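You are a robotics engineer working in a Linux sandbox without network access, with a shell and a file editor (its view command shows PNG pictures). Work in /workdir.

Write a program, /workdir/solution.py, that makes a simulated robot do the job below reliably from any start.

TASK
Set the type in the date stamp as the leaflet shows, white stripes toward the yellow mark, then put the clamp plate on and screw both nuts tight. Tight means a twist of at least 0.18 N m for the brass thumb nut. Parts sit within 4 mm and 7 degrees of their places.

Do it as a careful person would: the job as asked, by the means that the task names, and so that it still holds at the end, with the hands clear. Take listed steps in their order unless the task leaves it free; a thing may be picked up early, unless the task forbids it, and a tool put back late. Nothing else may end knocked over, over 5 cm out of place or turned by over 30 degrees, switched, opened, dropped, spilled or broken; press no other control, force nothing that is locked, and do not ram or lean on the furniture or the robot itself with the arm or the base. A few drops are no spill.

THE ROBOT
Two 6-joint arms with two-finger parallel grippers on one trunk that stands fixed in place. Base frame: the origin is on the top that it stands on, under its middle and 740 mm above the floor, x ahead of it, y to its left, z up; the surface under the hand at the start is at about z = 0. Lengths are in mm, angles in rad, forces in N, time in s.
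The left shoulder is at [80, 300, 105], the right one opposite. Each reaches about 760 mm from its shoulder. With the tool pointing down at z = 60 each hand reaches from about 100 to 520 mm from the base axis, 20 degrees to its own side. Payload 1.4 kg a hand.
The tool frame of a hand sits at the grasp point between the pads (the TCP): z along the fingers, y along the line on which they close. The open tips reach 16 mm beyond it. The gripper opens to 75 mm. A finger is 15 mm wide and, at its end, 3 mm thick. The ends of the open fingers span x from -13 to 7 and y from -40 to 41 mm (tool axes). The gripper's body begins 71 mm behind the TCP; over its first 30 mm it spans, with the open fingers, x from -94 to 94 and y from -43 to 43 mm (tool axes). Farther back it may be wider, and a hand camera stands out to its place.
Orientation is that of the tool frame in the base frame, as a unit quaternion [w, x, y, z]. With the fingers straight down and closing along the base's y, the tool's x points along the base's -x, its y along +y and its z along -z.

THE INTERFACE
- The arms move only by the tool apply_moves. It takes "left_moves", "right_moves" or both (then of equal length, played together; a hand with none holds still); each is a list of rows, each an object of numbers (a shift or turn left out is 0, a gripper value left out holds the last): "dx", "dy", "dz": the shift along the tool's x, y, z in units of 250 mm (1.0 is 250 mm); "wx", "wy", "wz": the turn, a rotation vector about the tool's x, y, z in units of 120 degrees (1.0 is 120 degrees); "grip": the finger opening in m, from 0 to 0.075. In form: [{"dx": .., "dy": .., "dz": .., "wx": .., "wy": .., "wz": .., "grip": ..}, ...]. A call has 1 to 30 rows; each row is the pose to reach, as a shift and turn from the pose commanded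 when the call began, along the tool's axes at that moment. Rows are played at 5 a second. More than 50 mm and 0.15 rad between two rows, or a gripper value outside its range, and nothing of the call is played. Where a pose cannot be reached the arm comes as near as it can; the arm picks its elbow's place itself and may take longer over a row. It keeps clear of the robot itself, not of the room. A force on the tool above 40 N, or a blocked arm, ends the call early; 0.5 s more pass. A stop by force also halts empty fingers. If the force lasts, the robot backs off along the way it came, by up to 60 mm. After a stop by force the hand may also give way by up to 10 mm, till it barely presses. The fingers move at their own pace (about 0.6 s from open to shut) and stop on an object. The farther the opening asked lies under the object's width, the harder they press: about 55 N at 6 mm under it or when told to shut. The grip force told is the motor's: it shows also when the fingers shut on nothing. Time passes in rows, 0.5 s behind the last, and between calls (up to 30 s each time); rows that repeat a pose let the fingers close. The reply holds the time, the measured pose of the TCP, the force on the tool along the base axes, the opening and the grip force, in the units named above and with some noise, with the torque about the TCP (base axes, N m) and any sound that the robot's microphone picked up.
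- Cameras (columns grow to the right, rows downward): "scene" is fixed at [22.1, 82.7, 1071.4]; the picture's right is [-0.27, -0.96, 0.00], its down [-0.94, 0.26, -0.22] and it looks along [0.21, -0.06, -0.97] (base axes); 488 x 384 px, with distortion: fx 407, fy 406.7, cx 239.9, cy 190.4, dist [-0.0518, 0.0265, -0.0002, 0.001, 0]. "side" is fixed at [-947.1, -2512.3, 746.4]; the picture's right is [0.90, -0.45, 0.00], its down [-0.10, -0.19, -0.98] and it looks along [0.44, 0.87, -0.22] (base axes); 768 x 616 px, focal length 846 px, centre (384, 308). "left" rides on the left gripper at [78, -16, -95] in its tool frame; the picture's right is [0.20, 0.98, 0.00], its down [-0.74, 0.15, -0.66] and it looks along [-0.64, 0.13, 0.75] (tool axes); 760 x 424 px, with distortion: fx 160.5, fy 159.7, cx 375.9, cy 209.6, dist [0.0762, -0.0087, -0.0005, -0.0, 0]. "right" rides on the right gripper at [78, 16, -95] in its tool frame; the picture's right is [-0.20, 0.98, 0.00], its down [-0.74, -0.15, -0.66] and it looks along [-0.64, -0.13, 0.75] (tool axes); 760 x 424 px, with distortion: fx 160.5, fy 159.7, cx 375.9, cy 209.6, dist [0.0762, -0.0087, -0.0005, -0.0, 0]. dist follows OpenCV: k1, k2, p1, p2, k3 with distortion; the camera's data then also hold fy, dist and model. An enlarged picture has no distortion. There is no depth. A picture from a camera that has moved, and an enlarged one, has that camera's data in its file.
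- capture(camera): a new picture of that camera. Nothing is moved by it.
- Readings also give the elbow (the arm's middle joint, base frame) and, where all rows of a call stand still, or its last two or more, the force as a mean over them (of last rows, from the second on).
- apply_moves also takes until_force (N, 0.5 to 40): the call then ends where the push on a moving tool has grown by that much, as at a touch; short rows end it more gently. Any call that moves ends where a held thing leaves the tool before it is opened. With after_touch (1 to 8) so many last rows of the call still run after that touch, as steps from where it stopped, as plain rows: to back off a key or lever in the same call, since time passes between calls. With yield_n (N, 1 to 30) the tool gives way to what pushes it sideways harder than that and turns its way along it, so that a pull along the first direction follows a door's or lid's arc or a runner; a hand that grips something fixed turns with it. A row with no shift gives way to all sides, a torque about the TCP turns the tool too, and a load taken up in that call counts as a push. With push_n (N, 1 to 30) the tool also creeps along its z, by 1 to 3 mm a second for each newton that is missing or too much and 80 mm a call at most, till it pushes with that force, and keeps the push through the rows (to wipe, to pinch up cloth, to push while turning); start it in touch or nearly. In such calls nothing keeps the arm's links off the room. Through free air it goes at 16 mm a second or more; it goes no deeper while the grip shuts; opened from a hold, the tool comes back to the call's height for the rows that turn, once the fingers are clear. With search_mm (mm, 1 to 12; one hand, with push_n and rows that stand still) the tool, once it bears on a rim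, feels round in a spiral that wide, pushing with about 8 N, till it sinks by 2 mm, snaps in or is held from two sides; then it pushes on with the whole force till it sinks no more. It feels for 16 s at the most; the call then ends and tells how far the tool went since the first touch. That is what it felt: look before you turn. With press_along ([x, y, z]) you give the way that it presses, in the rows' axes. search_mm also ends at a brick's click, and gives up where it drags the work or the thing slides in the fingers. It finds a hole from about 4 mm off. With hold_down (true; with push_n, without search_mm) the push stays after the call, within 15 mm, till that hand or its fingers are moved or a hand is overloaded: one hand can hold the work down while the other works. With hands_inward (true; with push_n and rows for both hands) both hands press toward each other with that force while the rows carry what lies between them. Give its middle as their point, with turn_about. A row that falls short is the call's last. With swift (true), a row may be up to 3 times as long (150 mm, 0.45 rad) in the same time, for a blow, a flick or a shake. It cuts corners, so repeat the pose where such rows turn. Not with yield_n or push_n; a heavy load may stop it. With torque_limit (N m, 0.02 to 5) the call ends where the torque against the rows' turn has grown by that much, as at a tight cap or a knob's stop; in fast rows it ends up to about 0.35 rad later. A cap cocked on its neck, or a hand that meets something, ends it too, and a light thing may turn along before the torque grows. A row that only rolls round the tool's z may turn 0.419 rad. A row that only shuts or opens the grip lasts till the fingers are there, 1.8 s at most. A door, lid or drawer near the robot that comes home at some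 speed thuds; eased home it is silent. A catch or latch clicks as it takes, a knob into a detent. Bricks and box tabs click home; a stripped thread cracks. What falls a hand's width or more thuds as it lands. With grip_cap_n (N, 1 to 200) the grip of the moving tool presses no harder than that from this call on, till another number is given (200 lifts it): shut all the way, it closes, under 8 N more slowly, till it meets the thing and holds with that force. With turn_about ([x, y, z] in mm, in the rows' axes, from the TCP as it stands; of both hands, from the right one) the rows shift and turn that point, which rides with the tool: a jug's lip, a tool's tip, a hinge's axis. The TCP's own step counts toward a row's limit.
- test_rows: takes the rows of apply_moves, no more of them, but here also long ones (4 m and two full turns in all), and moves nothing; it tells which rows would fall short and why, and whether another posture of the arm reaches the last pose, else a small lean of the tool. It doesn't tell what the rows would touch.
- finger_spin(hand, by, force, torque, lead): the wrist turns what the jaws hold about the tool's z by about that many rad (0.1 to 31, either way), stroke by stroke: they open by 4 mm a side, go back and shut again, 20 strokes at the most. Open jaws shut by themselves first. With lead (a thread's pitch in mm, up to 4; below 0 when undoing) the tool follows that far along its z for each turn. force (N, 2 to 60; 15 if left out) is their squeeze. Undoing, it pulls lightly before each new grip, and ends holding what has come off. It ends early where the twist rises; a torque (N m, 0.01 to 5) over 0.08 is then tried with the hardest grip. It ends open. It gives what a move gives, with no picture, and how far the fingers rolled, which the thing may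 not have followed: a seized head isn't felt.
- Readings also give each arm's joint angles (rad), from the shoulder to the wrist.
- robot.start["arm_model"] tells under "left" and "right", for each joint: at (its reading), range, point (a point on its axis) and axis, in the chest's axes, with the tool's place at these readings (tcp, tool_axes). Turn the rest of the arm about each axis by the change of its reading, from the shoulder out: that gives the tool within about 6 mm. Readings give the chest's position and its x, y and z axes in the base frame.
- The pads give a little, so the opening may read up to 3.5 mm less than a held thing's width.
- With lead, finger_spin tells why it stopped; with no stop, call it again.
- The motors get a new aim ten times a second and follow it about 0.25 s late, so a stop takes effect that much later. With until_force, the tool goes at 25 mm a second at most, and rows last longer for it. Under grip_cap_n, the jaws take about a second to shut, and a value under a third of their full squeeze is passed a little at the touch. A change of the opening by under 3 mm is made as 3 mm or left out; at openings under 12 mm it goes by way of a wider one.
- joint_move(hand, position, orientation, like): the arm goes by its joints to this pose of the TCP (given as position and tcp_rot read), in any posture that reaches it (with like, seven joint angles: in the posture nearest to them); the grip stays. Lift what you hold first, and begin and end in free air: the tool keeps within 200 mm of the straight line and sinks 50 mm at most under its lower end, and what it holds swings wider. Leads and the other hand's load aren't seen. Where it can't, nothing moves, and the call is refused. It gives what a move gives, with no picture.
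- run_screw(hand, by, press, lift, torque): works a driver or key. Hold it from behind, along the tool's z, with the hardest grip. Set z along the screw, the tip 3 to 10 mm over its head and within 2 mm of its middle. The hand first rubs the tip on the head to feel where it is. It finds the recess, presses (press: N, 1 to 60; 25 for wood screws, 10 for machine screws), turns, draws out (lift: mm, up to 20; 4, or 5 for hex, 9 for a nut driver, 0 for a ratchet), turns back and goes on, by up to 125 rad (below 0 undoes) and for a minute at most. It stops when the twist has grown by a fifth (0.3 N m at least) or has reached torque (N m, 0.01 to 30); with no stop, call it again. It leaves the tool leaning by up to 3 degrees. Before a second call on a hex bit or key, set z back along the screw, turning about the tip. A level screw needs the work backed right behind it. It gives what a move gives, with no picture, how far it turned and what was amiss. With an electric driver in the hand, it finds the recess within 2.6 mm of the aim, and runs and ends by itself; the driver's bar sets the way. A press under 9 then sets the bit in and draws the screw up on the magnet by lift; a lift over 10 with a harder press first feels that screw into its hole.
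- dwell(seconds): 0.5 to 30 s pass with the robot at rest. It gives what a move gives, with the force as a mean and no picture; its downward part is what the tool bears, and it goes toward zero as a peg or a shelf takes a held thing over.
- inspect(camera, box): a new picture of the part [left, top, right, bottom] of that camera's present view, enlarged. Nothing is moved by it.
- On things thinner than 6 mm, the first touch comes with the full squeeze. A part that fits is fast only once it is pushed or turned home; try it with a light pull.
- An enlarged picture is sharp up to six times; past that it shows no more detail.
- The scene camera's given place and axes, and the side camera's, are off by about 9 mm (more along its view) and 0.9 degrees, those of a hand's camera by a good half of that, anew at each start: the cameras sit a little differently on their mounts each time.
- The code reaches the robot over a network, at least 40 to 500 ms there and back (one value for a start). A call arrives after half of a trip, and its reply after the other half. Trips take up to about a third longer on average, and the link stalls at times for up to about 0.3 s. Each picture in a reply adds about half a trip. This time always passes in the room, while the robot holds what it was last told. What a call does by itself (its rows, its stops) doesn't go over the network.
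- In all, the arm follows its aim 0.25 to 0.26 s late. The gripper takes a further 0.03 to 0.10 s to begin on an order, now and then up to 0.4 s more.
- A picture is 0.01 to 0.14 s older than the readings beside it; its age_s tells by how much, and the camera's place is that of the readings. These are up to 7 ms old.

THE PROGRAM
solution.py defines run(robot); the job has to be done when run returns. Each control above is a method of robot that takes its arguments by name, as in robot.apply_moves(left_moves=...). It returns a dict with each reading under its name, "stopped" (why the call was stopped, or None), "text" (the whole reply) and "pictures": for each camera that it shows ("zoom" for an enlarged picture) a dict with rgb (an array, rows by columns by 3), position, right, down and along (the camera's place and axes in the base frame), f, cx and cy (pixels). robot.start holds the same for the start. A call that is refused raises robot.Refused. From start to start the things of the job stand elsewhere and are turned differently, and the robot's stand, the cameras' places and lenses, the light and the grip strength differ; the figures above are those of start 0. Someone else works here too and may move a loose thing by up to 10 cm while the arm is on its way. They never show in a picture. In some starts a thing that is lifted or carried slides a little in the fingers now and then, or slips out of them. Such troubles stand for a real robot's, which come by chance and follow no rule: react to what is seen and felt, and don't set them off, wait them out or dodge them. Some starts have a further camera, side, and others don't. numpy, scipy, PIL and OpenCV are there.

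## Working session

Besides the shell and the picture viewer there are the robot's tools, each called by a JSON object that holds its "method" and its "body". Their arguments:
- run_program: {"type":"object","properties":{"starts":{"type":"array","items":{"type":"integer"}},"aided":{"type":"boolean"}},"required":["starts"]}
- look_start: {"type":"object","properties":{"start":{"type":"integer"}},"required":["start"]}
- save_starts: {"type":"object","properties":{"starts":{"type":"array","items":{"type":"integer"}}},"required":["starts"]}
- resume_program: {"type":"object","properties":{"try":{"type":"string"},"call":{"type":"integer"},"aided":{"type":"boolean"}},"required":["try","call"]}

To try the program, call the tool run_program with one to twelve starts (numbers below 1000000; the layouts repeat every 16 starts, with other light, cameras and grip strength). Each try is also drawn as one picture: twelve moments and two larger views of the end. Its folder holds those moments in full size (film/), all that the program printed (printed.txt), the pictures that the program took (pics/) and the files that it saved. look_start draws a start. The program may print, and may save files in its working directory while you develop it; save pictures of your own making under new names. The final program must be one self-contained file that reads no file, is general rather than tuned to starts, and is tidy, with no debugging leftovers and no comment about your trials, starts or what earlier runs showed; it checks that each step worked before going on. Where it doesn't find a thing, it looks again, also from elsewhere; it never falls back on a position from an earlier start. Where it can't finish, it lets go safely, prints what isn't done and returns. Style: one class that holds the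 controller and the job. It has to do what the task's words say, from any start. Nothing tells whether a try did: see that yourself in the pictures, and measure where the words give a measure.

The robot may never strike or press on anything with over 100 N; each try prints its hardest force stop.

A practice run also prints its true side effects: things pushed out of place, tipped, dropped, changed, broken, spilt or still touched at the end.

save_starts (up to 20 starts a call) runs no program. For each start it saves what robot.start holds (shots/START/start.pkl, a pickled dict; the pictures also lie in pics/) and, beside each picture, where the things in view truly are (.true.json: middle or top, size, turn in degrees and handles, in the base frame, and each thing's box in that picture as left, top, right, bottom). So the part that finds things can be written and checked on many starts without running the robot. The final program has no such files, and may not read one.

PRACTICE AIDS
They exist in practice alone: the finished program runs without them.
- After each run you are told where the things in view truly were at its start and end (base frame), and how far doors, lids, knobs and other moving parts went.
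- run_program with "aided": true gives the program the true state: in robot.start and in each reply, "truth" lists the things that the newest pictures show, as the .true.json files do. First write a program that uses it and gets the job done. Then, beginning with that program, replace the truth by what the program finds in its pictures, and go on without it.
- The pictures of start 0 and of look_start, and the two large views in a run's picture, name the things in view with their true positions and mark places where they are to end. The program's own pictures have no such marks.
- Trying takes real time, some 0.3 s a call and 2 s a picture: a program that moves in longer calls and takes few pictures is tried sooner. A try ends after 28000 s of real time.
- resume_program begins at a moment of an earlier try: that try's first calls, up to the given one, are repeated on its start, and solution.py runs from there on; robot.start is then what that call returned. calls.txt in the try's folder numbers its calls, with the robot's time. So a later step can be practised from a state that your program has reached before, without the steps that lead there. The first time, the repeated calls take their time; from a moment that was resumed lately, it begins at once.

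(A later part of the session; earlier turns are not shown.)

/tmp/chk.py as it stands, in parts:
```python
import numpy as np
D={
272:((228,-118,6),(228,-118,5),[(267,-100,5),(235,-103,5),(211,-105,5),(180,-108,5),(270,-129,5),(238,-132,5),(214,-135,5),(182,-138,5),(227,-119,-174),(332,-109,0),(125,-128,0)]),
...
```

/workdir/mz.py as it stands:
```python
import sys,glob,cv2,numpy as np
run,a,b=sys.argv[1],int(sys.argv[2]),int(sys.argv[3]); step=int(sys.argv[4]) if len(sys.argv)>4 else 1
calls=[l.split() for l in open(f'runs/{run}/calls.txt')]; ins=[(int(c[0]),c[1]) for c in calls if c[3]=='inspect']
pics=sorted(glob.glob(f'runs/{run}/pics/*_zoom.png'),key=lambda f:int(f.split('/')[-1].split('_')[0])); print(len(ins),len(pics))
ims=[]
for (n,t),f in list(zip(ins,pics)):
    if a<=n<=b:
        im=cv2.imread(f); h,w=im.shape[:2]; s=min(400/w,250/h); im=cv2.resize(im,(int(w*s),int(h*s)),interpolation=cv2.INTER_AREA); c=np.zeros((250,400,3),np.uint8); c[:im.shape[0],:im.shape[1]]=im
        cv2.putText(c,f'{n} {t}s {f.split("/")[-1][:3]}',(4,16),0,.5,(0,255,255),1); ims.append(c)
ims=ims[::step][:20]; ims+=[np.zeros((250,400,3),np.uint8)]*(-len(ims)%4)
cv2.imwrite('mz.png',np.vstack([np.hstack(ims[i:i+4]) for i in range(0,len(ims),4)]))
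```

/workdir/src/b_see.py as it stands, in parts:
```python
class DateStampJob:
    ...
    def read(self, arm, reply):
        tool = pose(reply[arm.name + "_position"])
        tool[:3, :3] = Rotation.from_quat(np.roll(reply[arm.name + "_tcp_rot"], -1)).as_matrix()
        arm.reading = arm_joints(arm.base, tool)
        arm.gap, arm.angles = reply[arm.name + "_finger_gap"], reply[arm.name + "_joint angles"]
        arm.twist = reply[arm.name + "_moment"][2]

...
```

View /workdir/mz303.png

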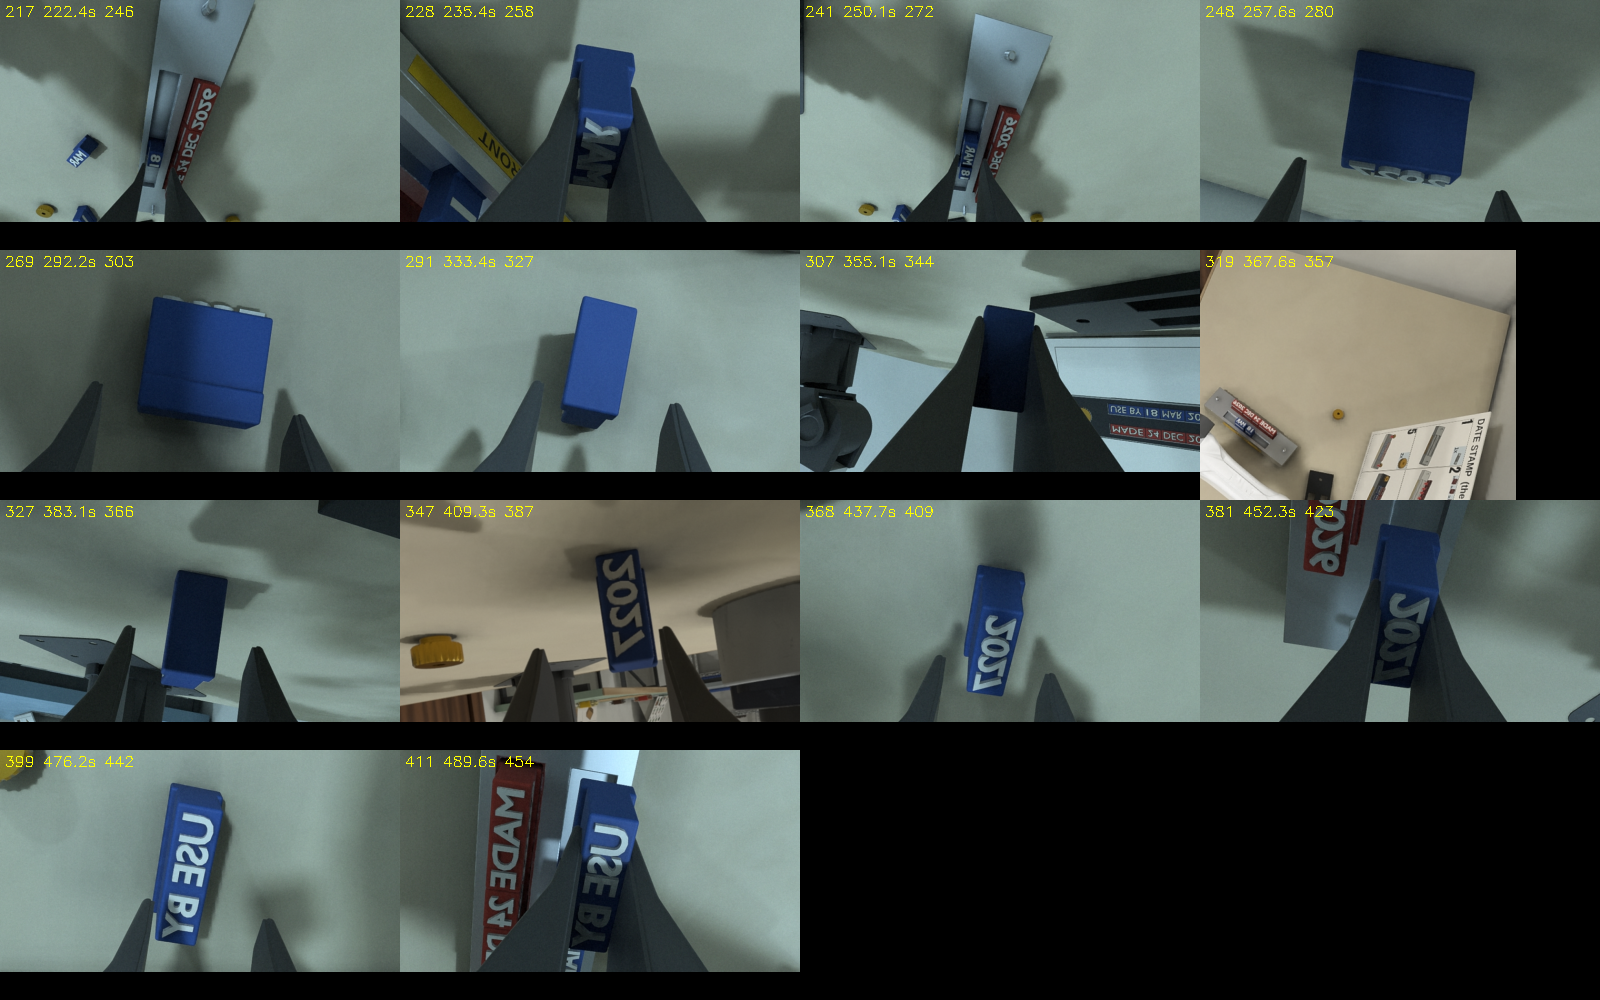

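```bash
cd /workdir && python3 - <<'E'
import re
s=open('/tmp/chk.py').read()
new='''D={
284:((116,-144,172),(115,-145,173),[(73,-154,173),(105,-159,173),(129,-162,173),(160,-166,173),(108,-129,173),(132,-132,173),(164,-137,173),(114,-145,173),(12,-132,0),(219,-159,0)]),
285:((258,166,-135),(258,166,-135),[(239,126,-135),(263,150,-135),(279,167,-135),(302,189,-135),(218,148,-135),(241,170,-135),(257,187,-135),(280,210,-135),(257,166,45),(332,239,0),(184,93,0)]),
286:((329,166,-135),(333,163,-138),[(312,125,-138),(337,146,-138),(354,162,-138),(378,183,-138),(293,147,-138),(317,169,-138),(335,185,-138),(359,206,-138),(334,164,0),(411,233,0),(256,94,0)]),
287:((294,296,-65),(294,296,-65),[(325,266,-65),(311,295,-65),(301,317,-65),(287,346,-65),(297,253,-65),(283,283,-65),(274,304,-65),(260,333,-65),(294,296,0),(250,390,0),(339,202,0)]),
291:((297,127,99),(295,127,101),[(273,164,101),(279,132,101),(283,109,101),(289,77,101),(301,170,101),(308,138,101),(312,115,101),(318,84,101),(296,126,0),(314,25,0),(276,229,0)]),
295:((383,-32,-178),(384,-31,-178),[(343,-48,-178),(376,-46,-178),(399,-45,-178),(431,-44,-178),(342,-18,-178),(375,-17,-178),(398,-15,-178),(430,-14,-178),(384,-31,0),(280,-35,0),(488,-27,0)]),
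296:((252,220,-178),(257,203,-179),[(215,187,-179),(249,188,-179),(272,188,-179),(304,189,-179),(215,217,-179),(249,218,-179),(272,218,-179),(305,219,-180),(257,203,0),(153,201,0),(361,205,0)]),
297:((239,195,171),(245,173,170),[(201,166,170),(233,160,170),(256,156,170),(288,150,170),(206,196,170),(238,190,170),(261,185,170),(293,180,170),(245,173,0),(347,155,0),(142,192,0)]),
300:((116,-144,172),(116,-146,172),[(72,-155,172),(105,-160,172),(128,-163,172),(160,-167,172),(77,-126,172),(109,-130,172),(133,-133,172),(164,-138,172),(116,-146,0),(13,-132,0),(219,-160,0)]),
301:((258,166,-135),(258,166,-135),[(240,127,-135),(263,150,-135),(279,167,-135),(302,190,-135),(217,148,-135),(241,171,-135),(258,187,-135),(280,210,-135),(257,167,0),(184,93,0),(332,240,0)]),
302:((329,166,-135),(329,166,-135),[(311,125,-135),(333,149,-135),(350,166,-135),(373,188,-135),(290,147,-135),(313,170,-135),(329,187,-135),(352,210,-135),(330,166,0),(256,91,0),(402,240,0)]),
303:((294,296,-65),(294,296,-64),[(325,266,-64),(311,296,-64),(301,317,-64),(287,346,-64),(298,254,-64),(284,283,-64),(274,304,-64),(260,333,-64),(293,296,0),(339,202,0),(249,390,0)]),
}
'''
exec('import numpy as np\n'+new+s[s.index('for s,'):])
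E
python3 - <<'E'
import cv2,glob,numpy as np
fs=sorted(glob.glob('/workdir/runs/081_start303/film/*.png'))[:8]
ims=[]
for f in fs:
    im=cv2.imread(f); im=cv2.resize(im,(488,384)); cv2.putText(im,f.split('/')[-1],(4,16),0,.5,(0,255,255),1); ims.append(im)
top=np.vstack([np.hstack(ims[:4]),np.hstack(ims[4:8])])
cv2.imwrite('/workdir/f303.png',top)
E
python3 mz.py 081_start303 240 310 1 && cp mz.png mz303b.png
```

```text
284 holder moved  1 (41,14) (8,15) (-16,15) (-47,15) (9,-15) (-15,-15) (-48,-14) (1,0) (104,-0) (-105,1) max turn 0
285 holder moved  0 (42,15) (8,15) (-16,14) (-47,15) (41,-16) (9,-15) (-14,-16) (-47,-16) (1,-1) (-104,1) (104,-1) max turn 0
286 holder moved  5 (41,14) (8,15) (-15,15) (-47,15) (40,-15) (8,-15) (-16,-15) (-48,-15) (-1,-0) (-105,0) (103,-0) max turn 0
287 holder moved  0 (40,15) (8,15) (-16,15) (-48,15) (40,-15) (7,-15) (-16,-15) (-48,-15) (0,0) (-104,-0) (104,1) max turn 0
291 holder moved  2 (41,15) (8,15) (-15,15) (-48,15) (41,-14) (8,-15) (-15,-14) (-47,-14) (-1,-1) (-104,1) (104,-1) max turn 0
295 holder moved  1 (42,16) (9,15) (-15,15) (-47,15) (42,-14) (9,-14) (-15,-16) (-47,-15) (0,0) (104,0) (-104,-0) max turn 0
296 holder moved 18 (42,15) (8,15) (-15,15) (-47,15) (42,-15) (8,-15) (-15,-15) (-48,-15) (0,0) (104,0) (-104,-0) max turn 1
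297 holder moved 23 (42,15) (10,15) (-14,15) (-46,15) (42,-16) (10,-16) (-14,-15) (-46,-15) (0,0) (-104,0) (105,-1) max turn 0
300 holder moved  2 (42,15) (9,15) (-14,15) (-46,15) (41,-14) (9,-15) (-15,-15) (-46,-15) (0,0) (104,0) (-104,-0) max turn 0
301 holder moved  0 (40,15) (8,15) (-16,14) (-48,14) (42,-16) (8,-16) (-15,-15) (-47,-16) (-0,-1) (104,-1) (-105,0) max turn 0
302 holder moved  0 (42,16) (9,15) (-15,15) (-47,16) (41,-14) (8,-14) (-15,-15) (-47,-15) (-1,1) (105,1) (-104,-1) max turn 0
303 holder moved  0 (41,15) (7,15) (-16,15) (-48,16) (40,-15) (7,-15) (-16,-14) (-48,-14) (-0,-1) (104,-1) (-104,1) max turn 0
228 228
```

View /workdir/mz303b.png

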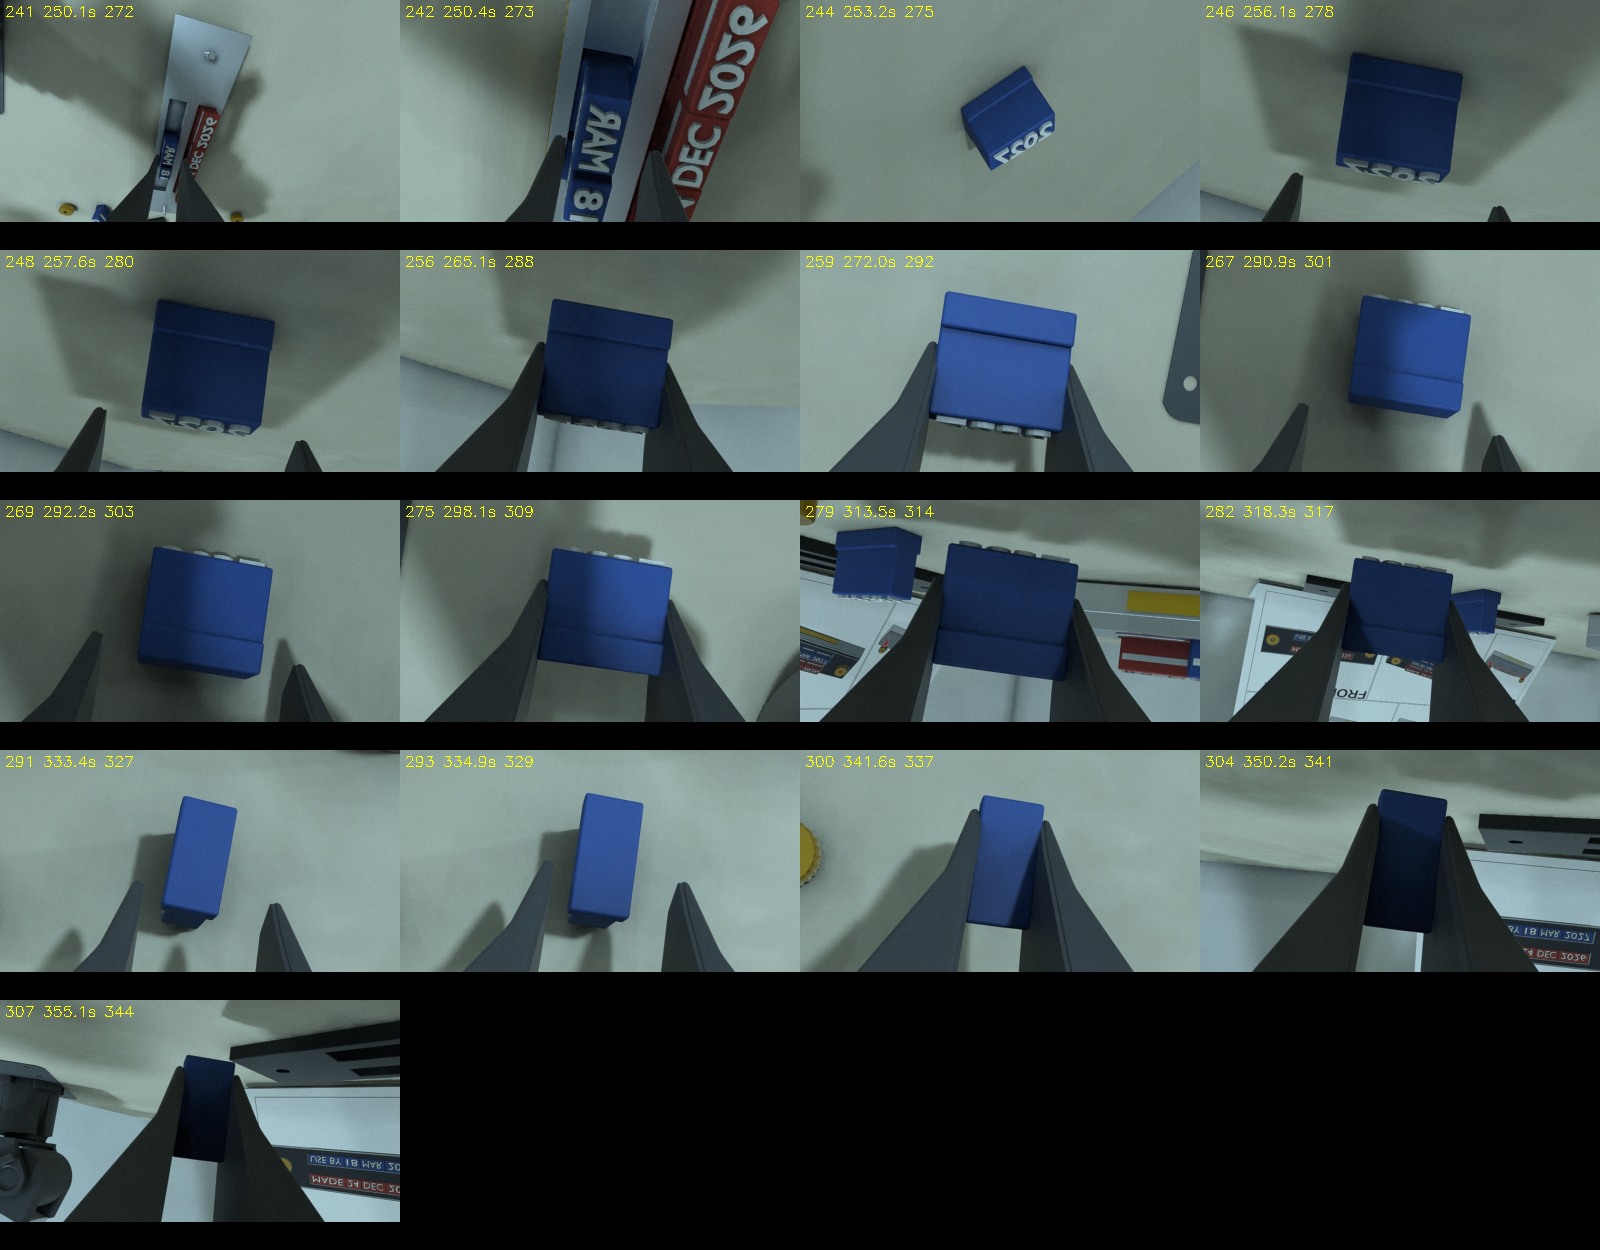

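View /workdir/f303.png

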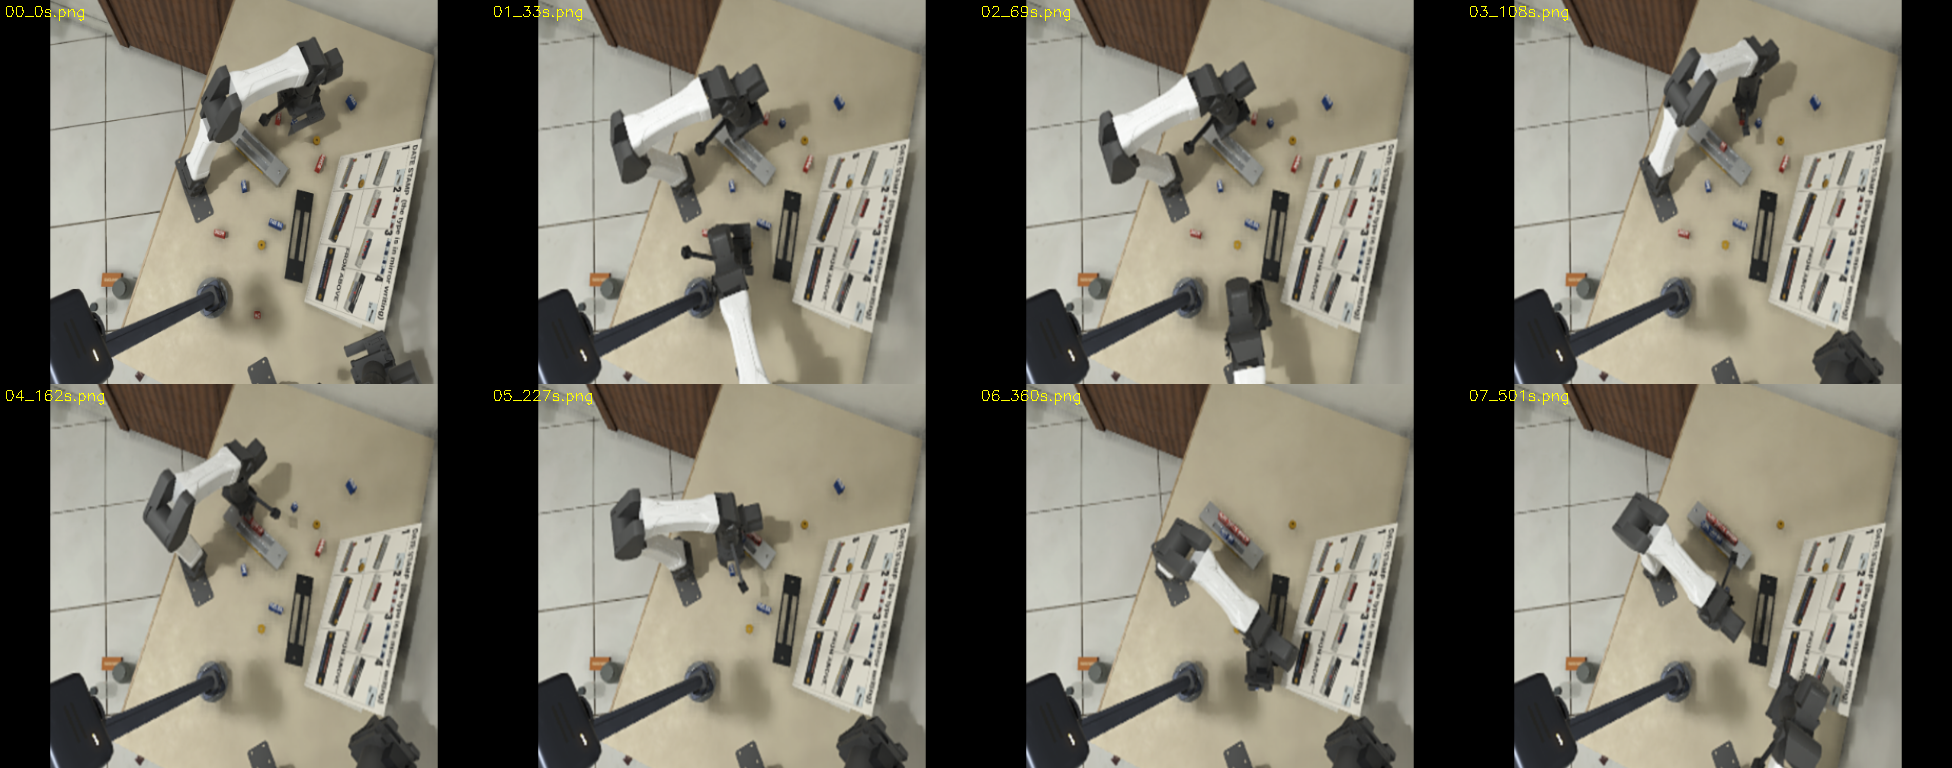

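```bash
cd /workdir && grep -c Trouble runs/08[01]_*/printed.txt | grep -vc ":0"; cat runs/08[01]_*/printed.txt | sed -E 's/(red|blue) (day|month|year|word) block/BLOCK/; s/nut [12]/NUT/; s/(left|right) arm/ARM/' | sort | uniq -c | sort -rn; python3 mz.py 081_start303 405 452 1 && cp mz.png mz303c.png; grep -n "raise RuntimeError" solution.py | grep -i "slip\|lost\|fell\|left the\|moved\|where it was"; python3 mz.py 081_start302 170 330 3 && cp mz.png mz302.png
```

```text
18
     24 The type is set and both nuts are tight.
     12 Trouble: the BLOCK isn't where it was.
      5 Trouble: the BLOCK isn't in the fingers as it should be.
      5 Trouble: the BLOCK has been moved.
      3 Trouble: the BLOCK wasn't gripped as planned.
      3 Trouble: the ARM stopped short.
      2 Trouble: there is no room to take the NUT.
      2 Trouble: the BLOCK doesn't go into its slot.
      1 Trouble: no way to handle the BLOCK was found.
      1 Trouble: joint_move was refused: it found no way there; nothing moved.
      1 Trouble: a pose is out of the ARM's reach.
      1 Trouble: NUT didn't take the thread.
228 228
1641:                raise RuntimeError(f"the {part.name} has been moved")
1649:            raise RuntimeError(f"the {part.name} isn't where it was")
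1651:            raise RuntimeError(f"the {part.name} has been moved")
1669:            raise RuntimeError(f"the {part.name} has been moved")
1864:            raise RuntimeError("the holder isn't where it was")
215 215
```

View /workdir/mz303c.png

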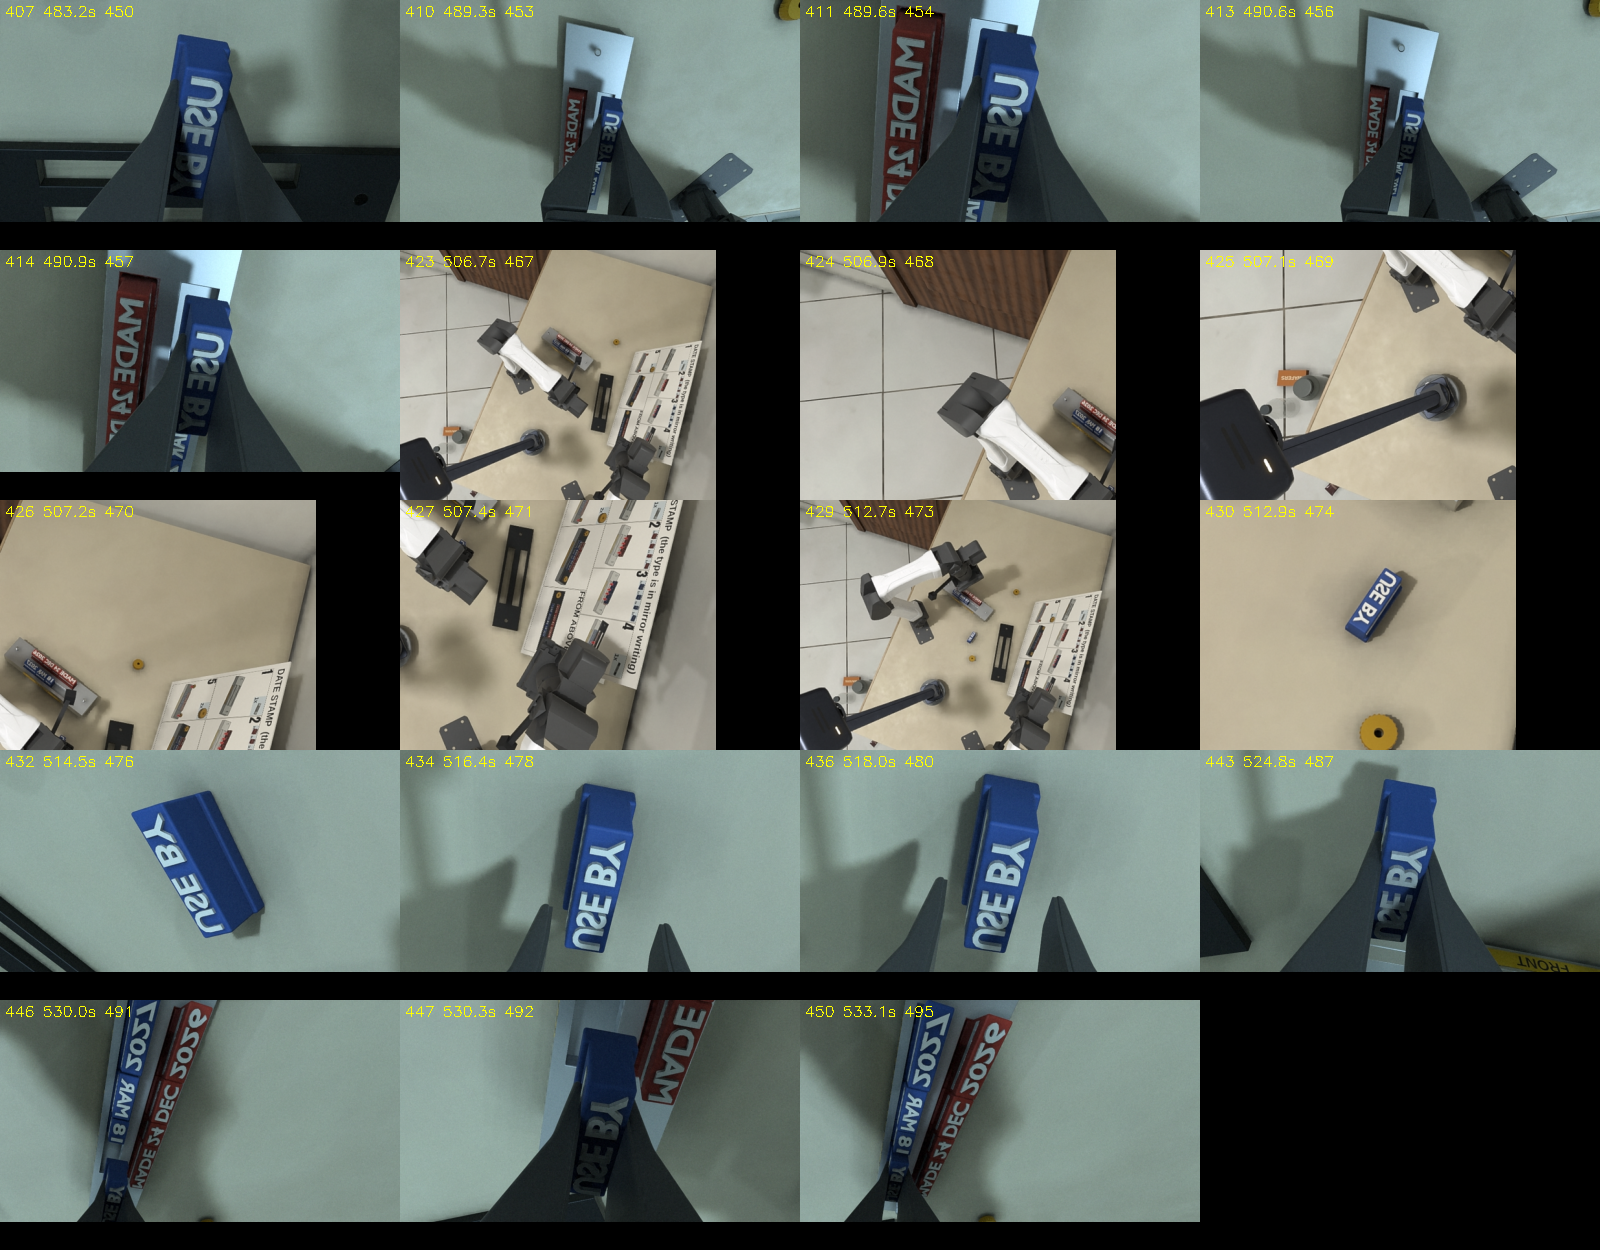

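View /workdir/mz302.png

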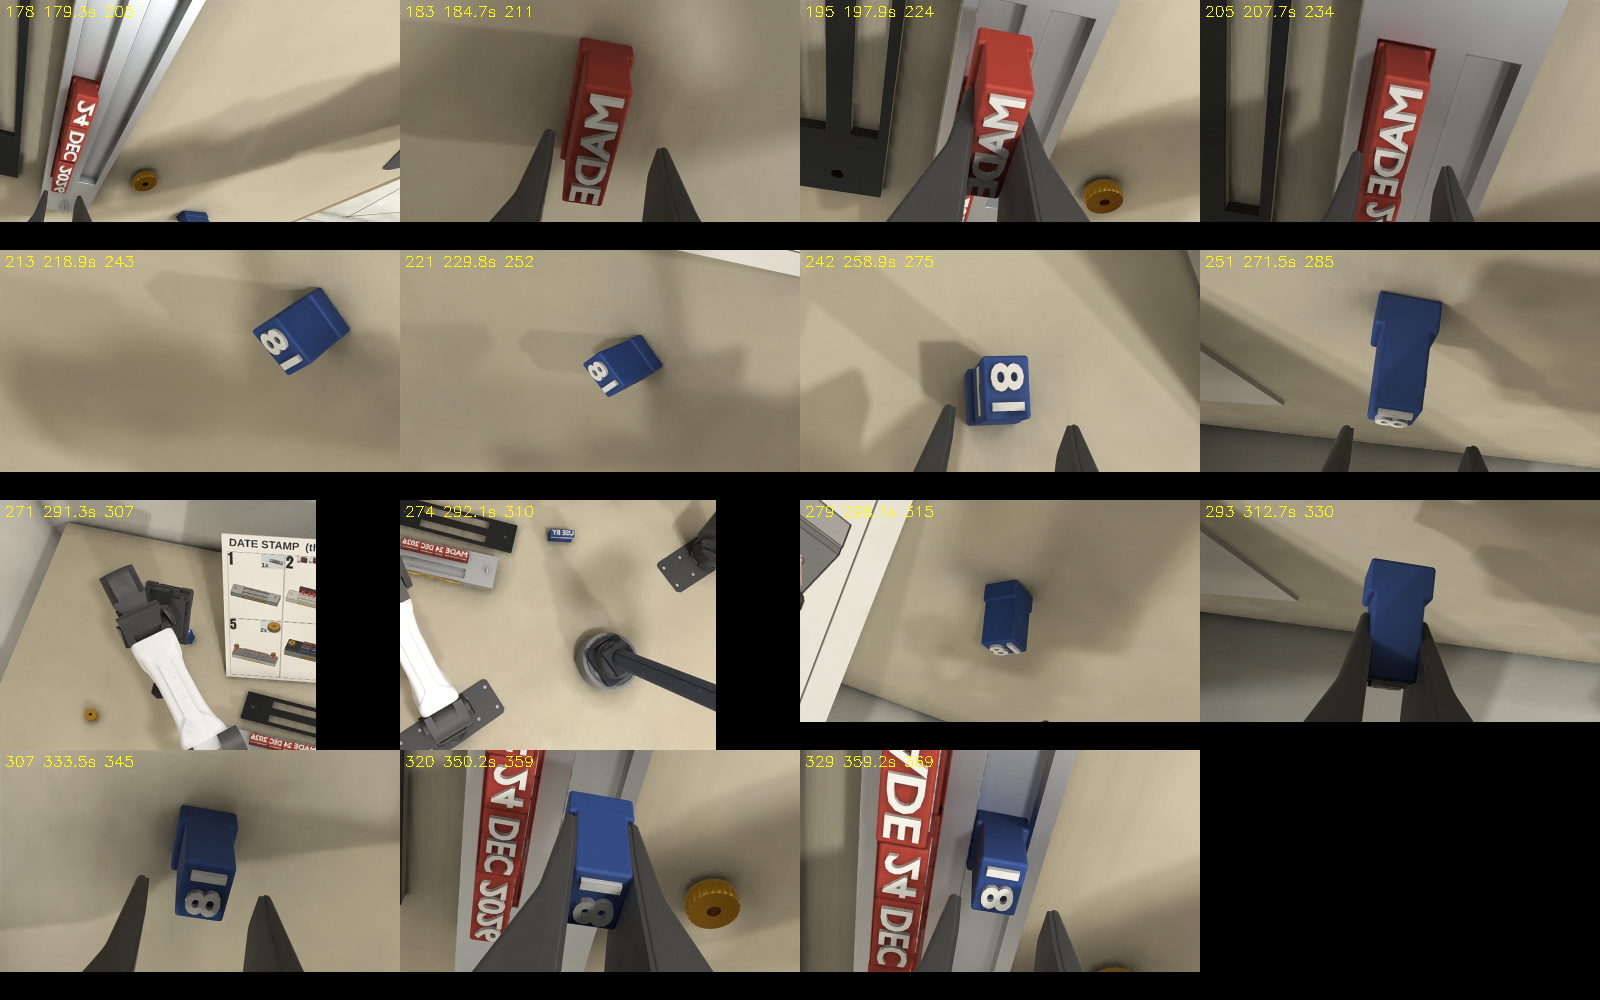

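```bash
cd /workdir && cmp solution.py runs/081_start303/solution.py && cmp solution.py runs/080_start272/solution.py && python3 -m py_compile solution.py && grep -c "^class " solution.py && echo "tested file in place"
```

```text
1
tested file in place
```

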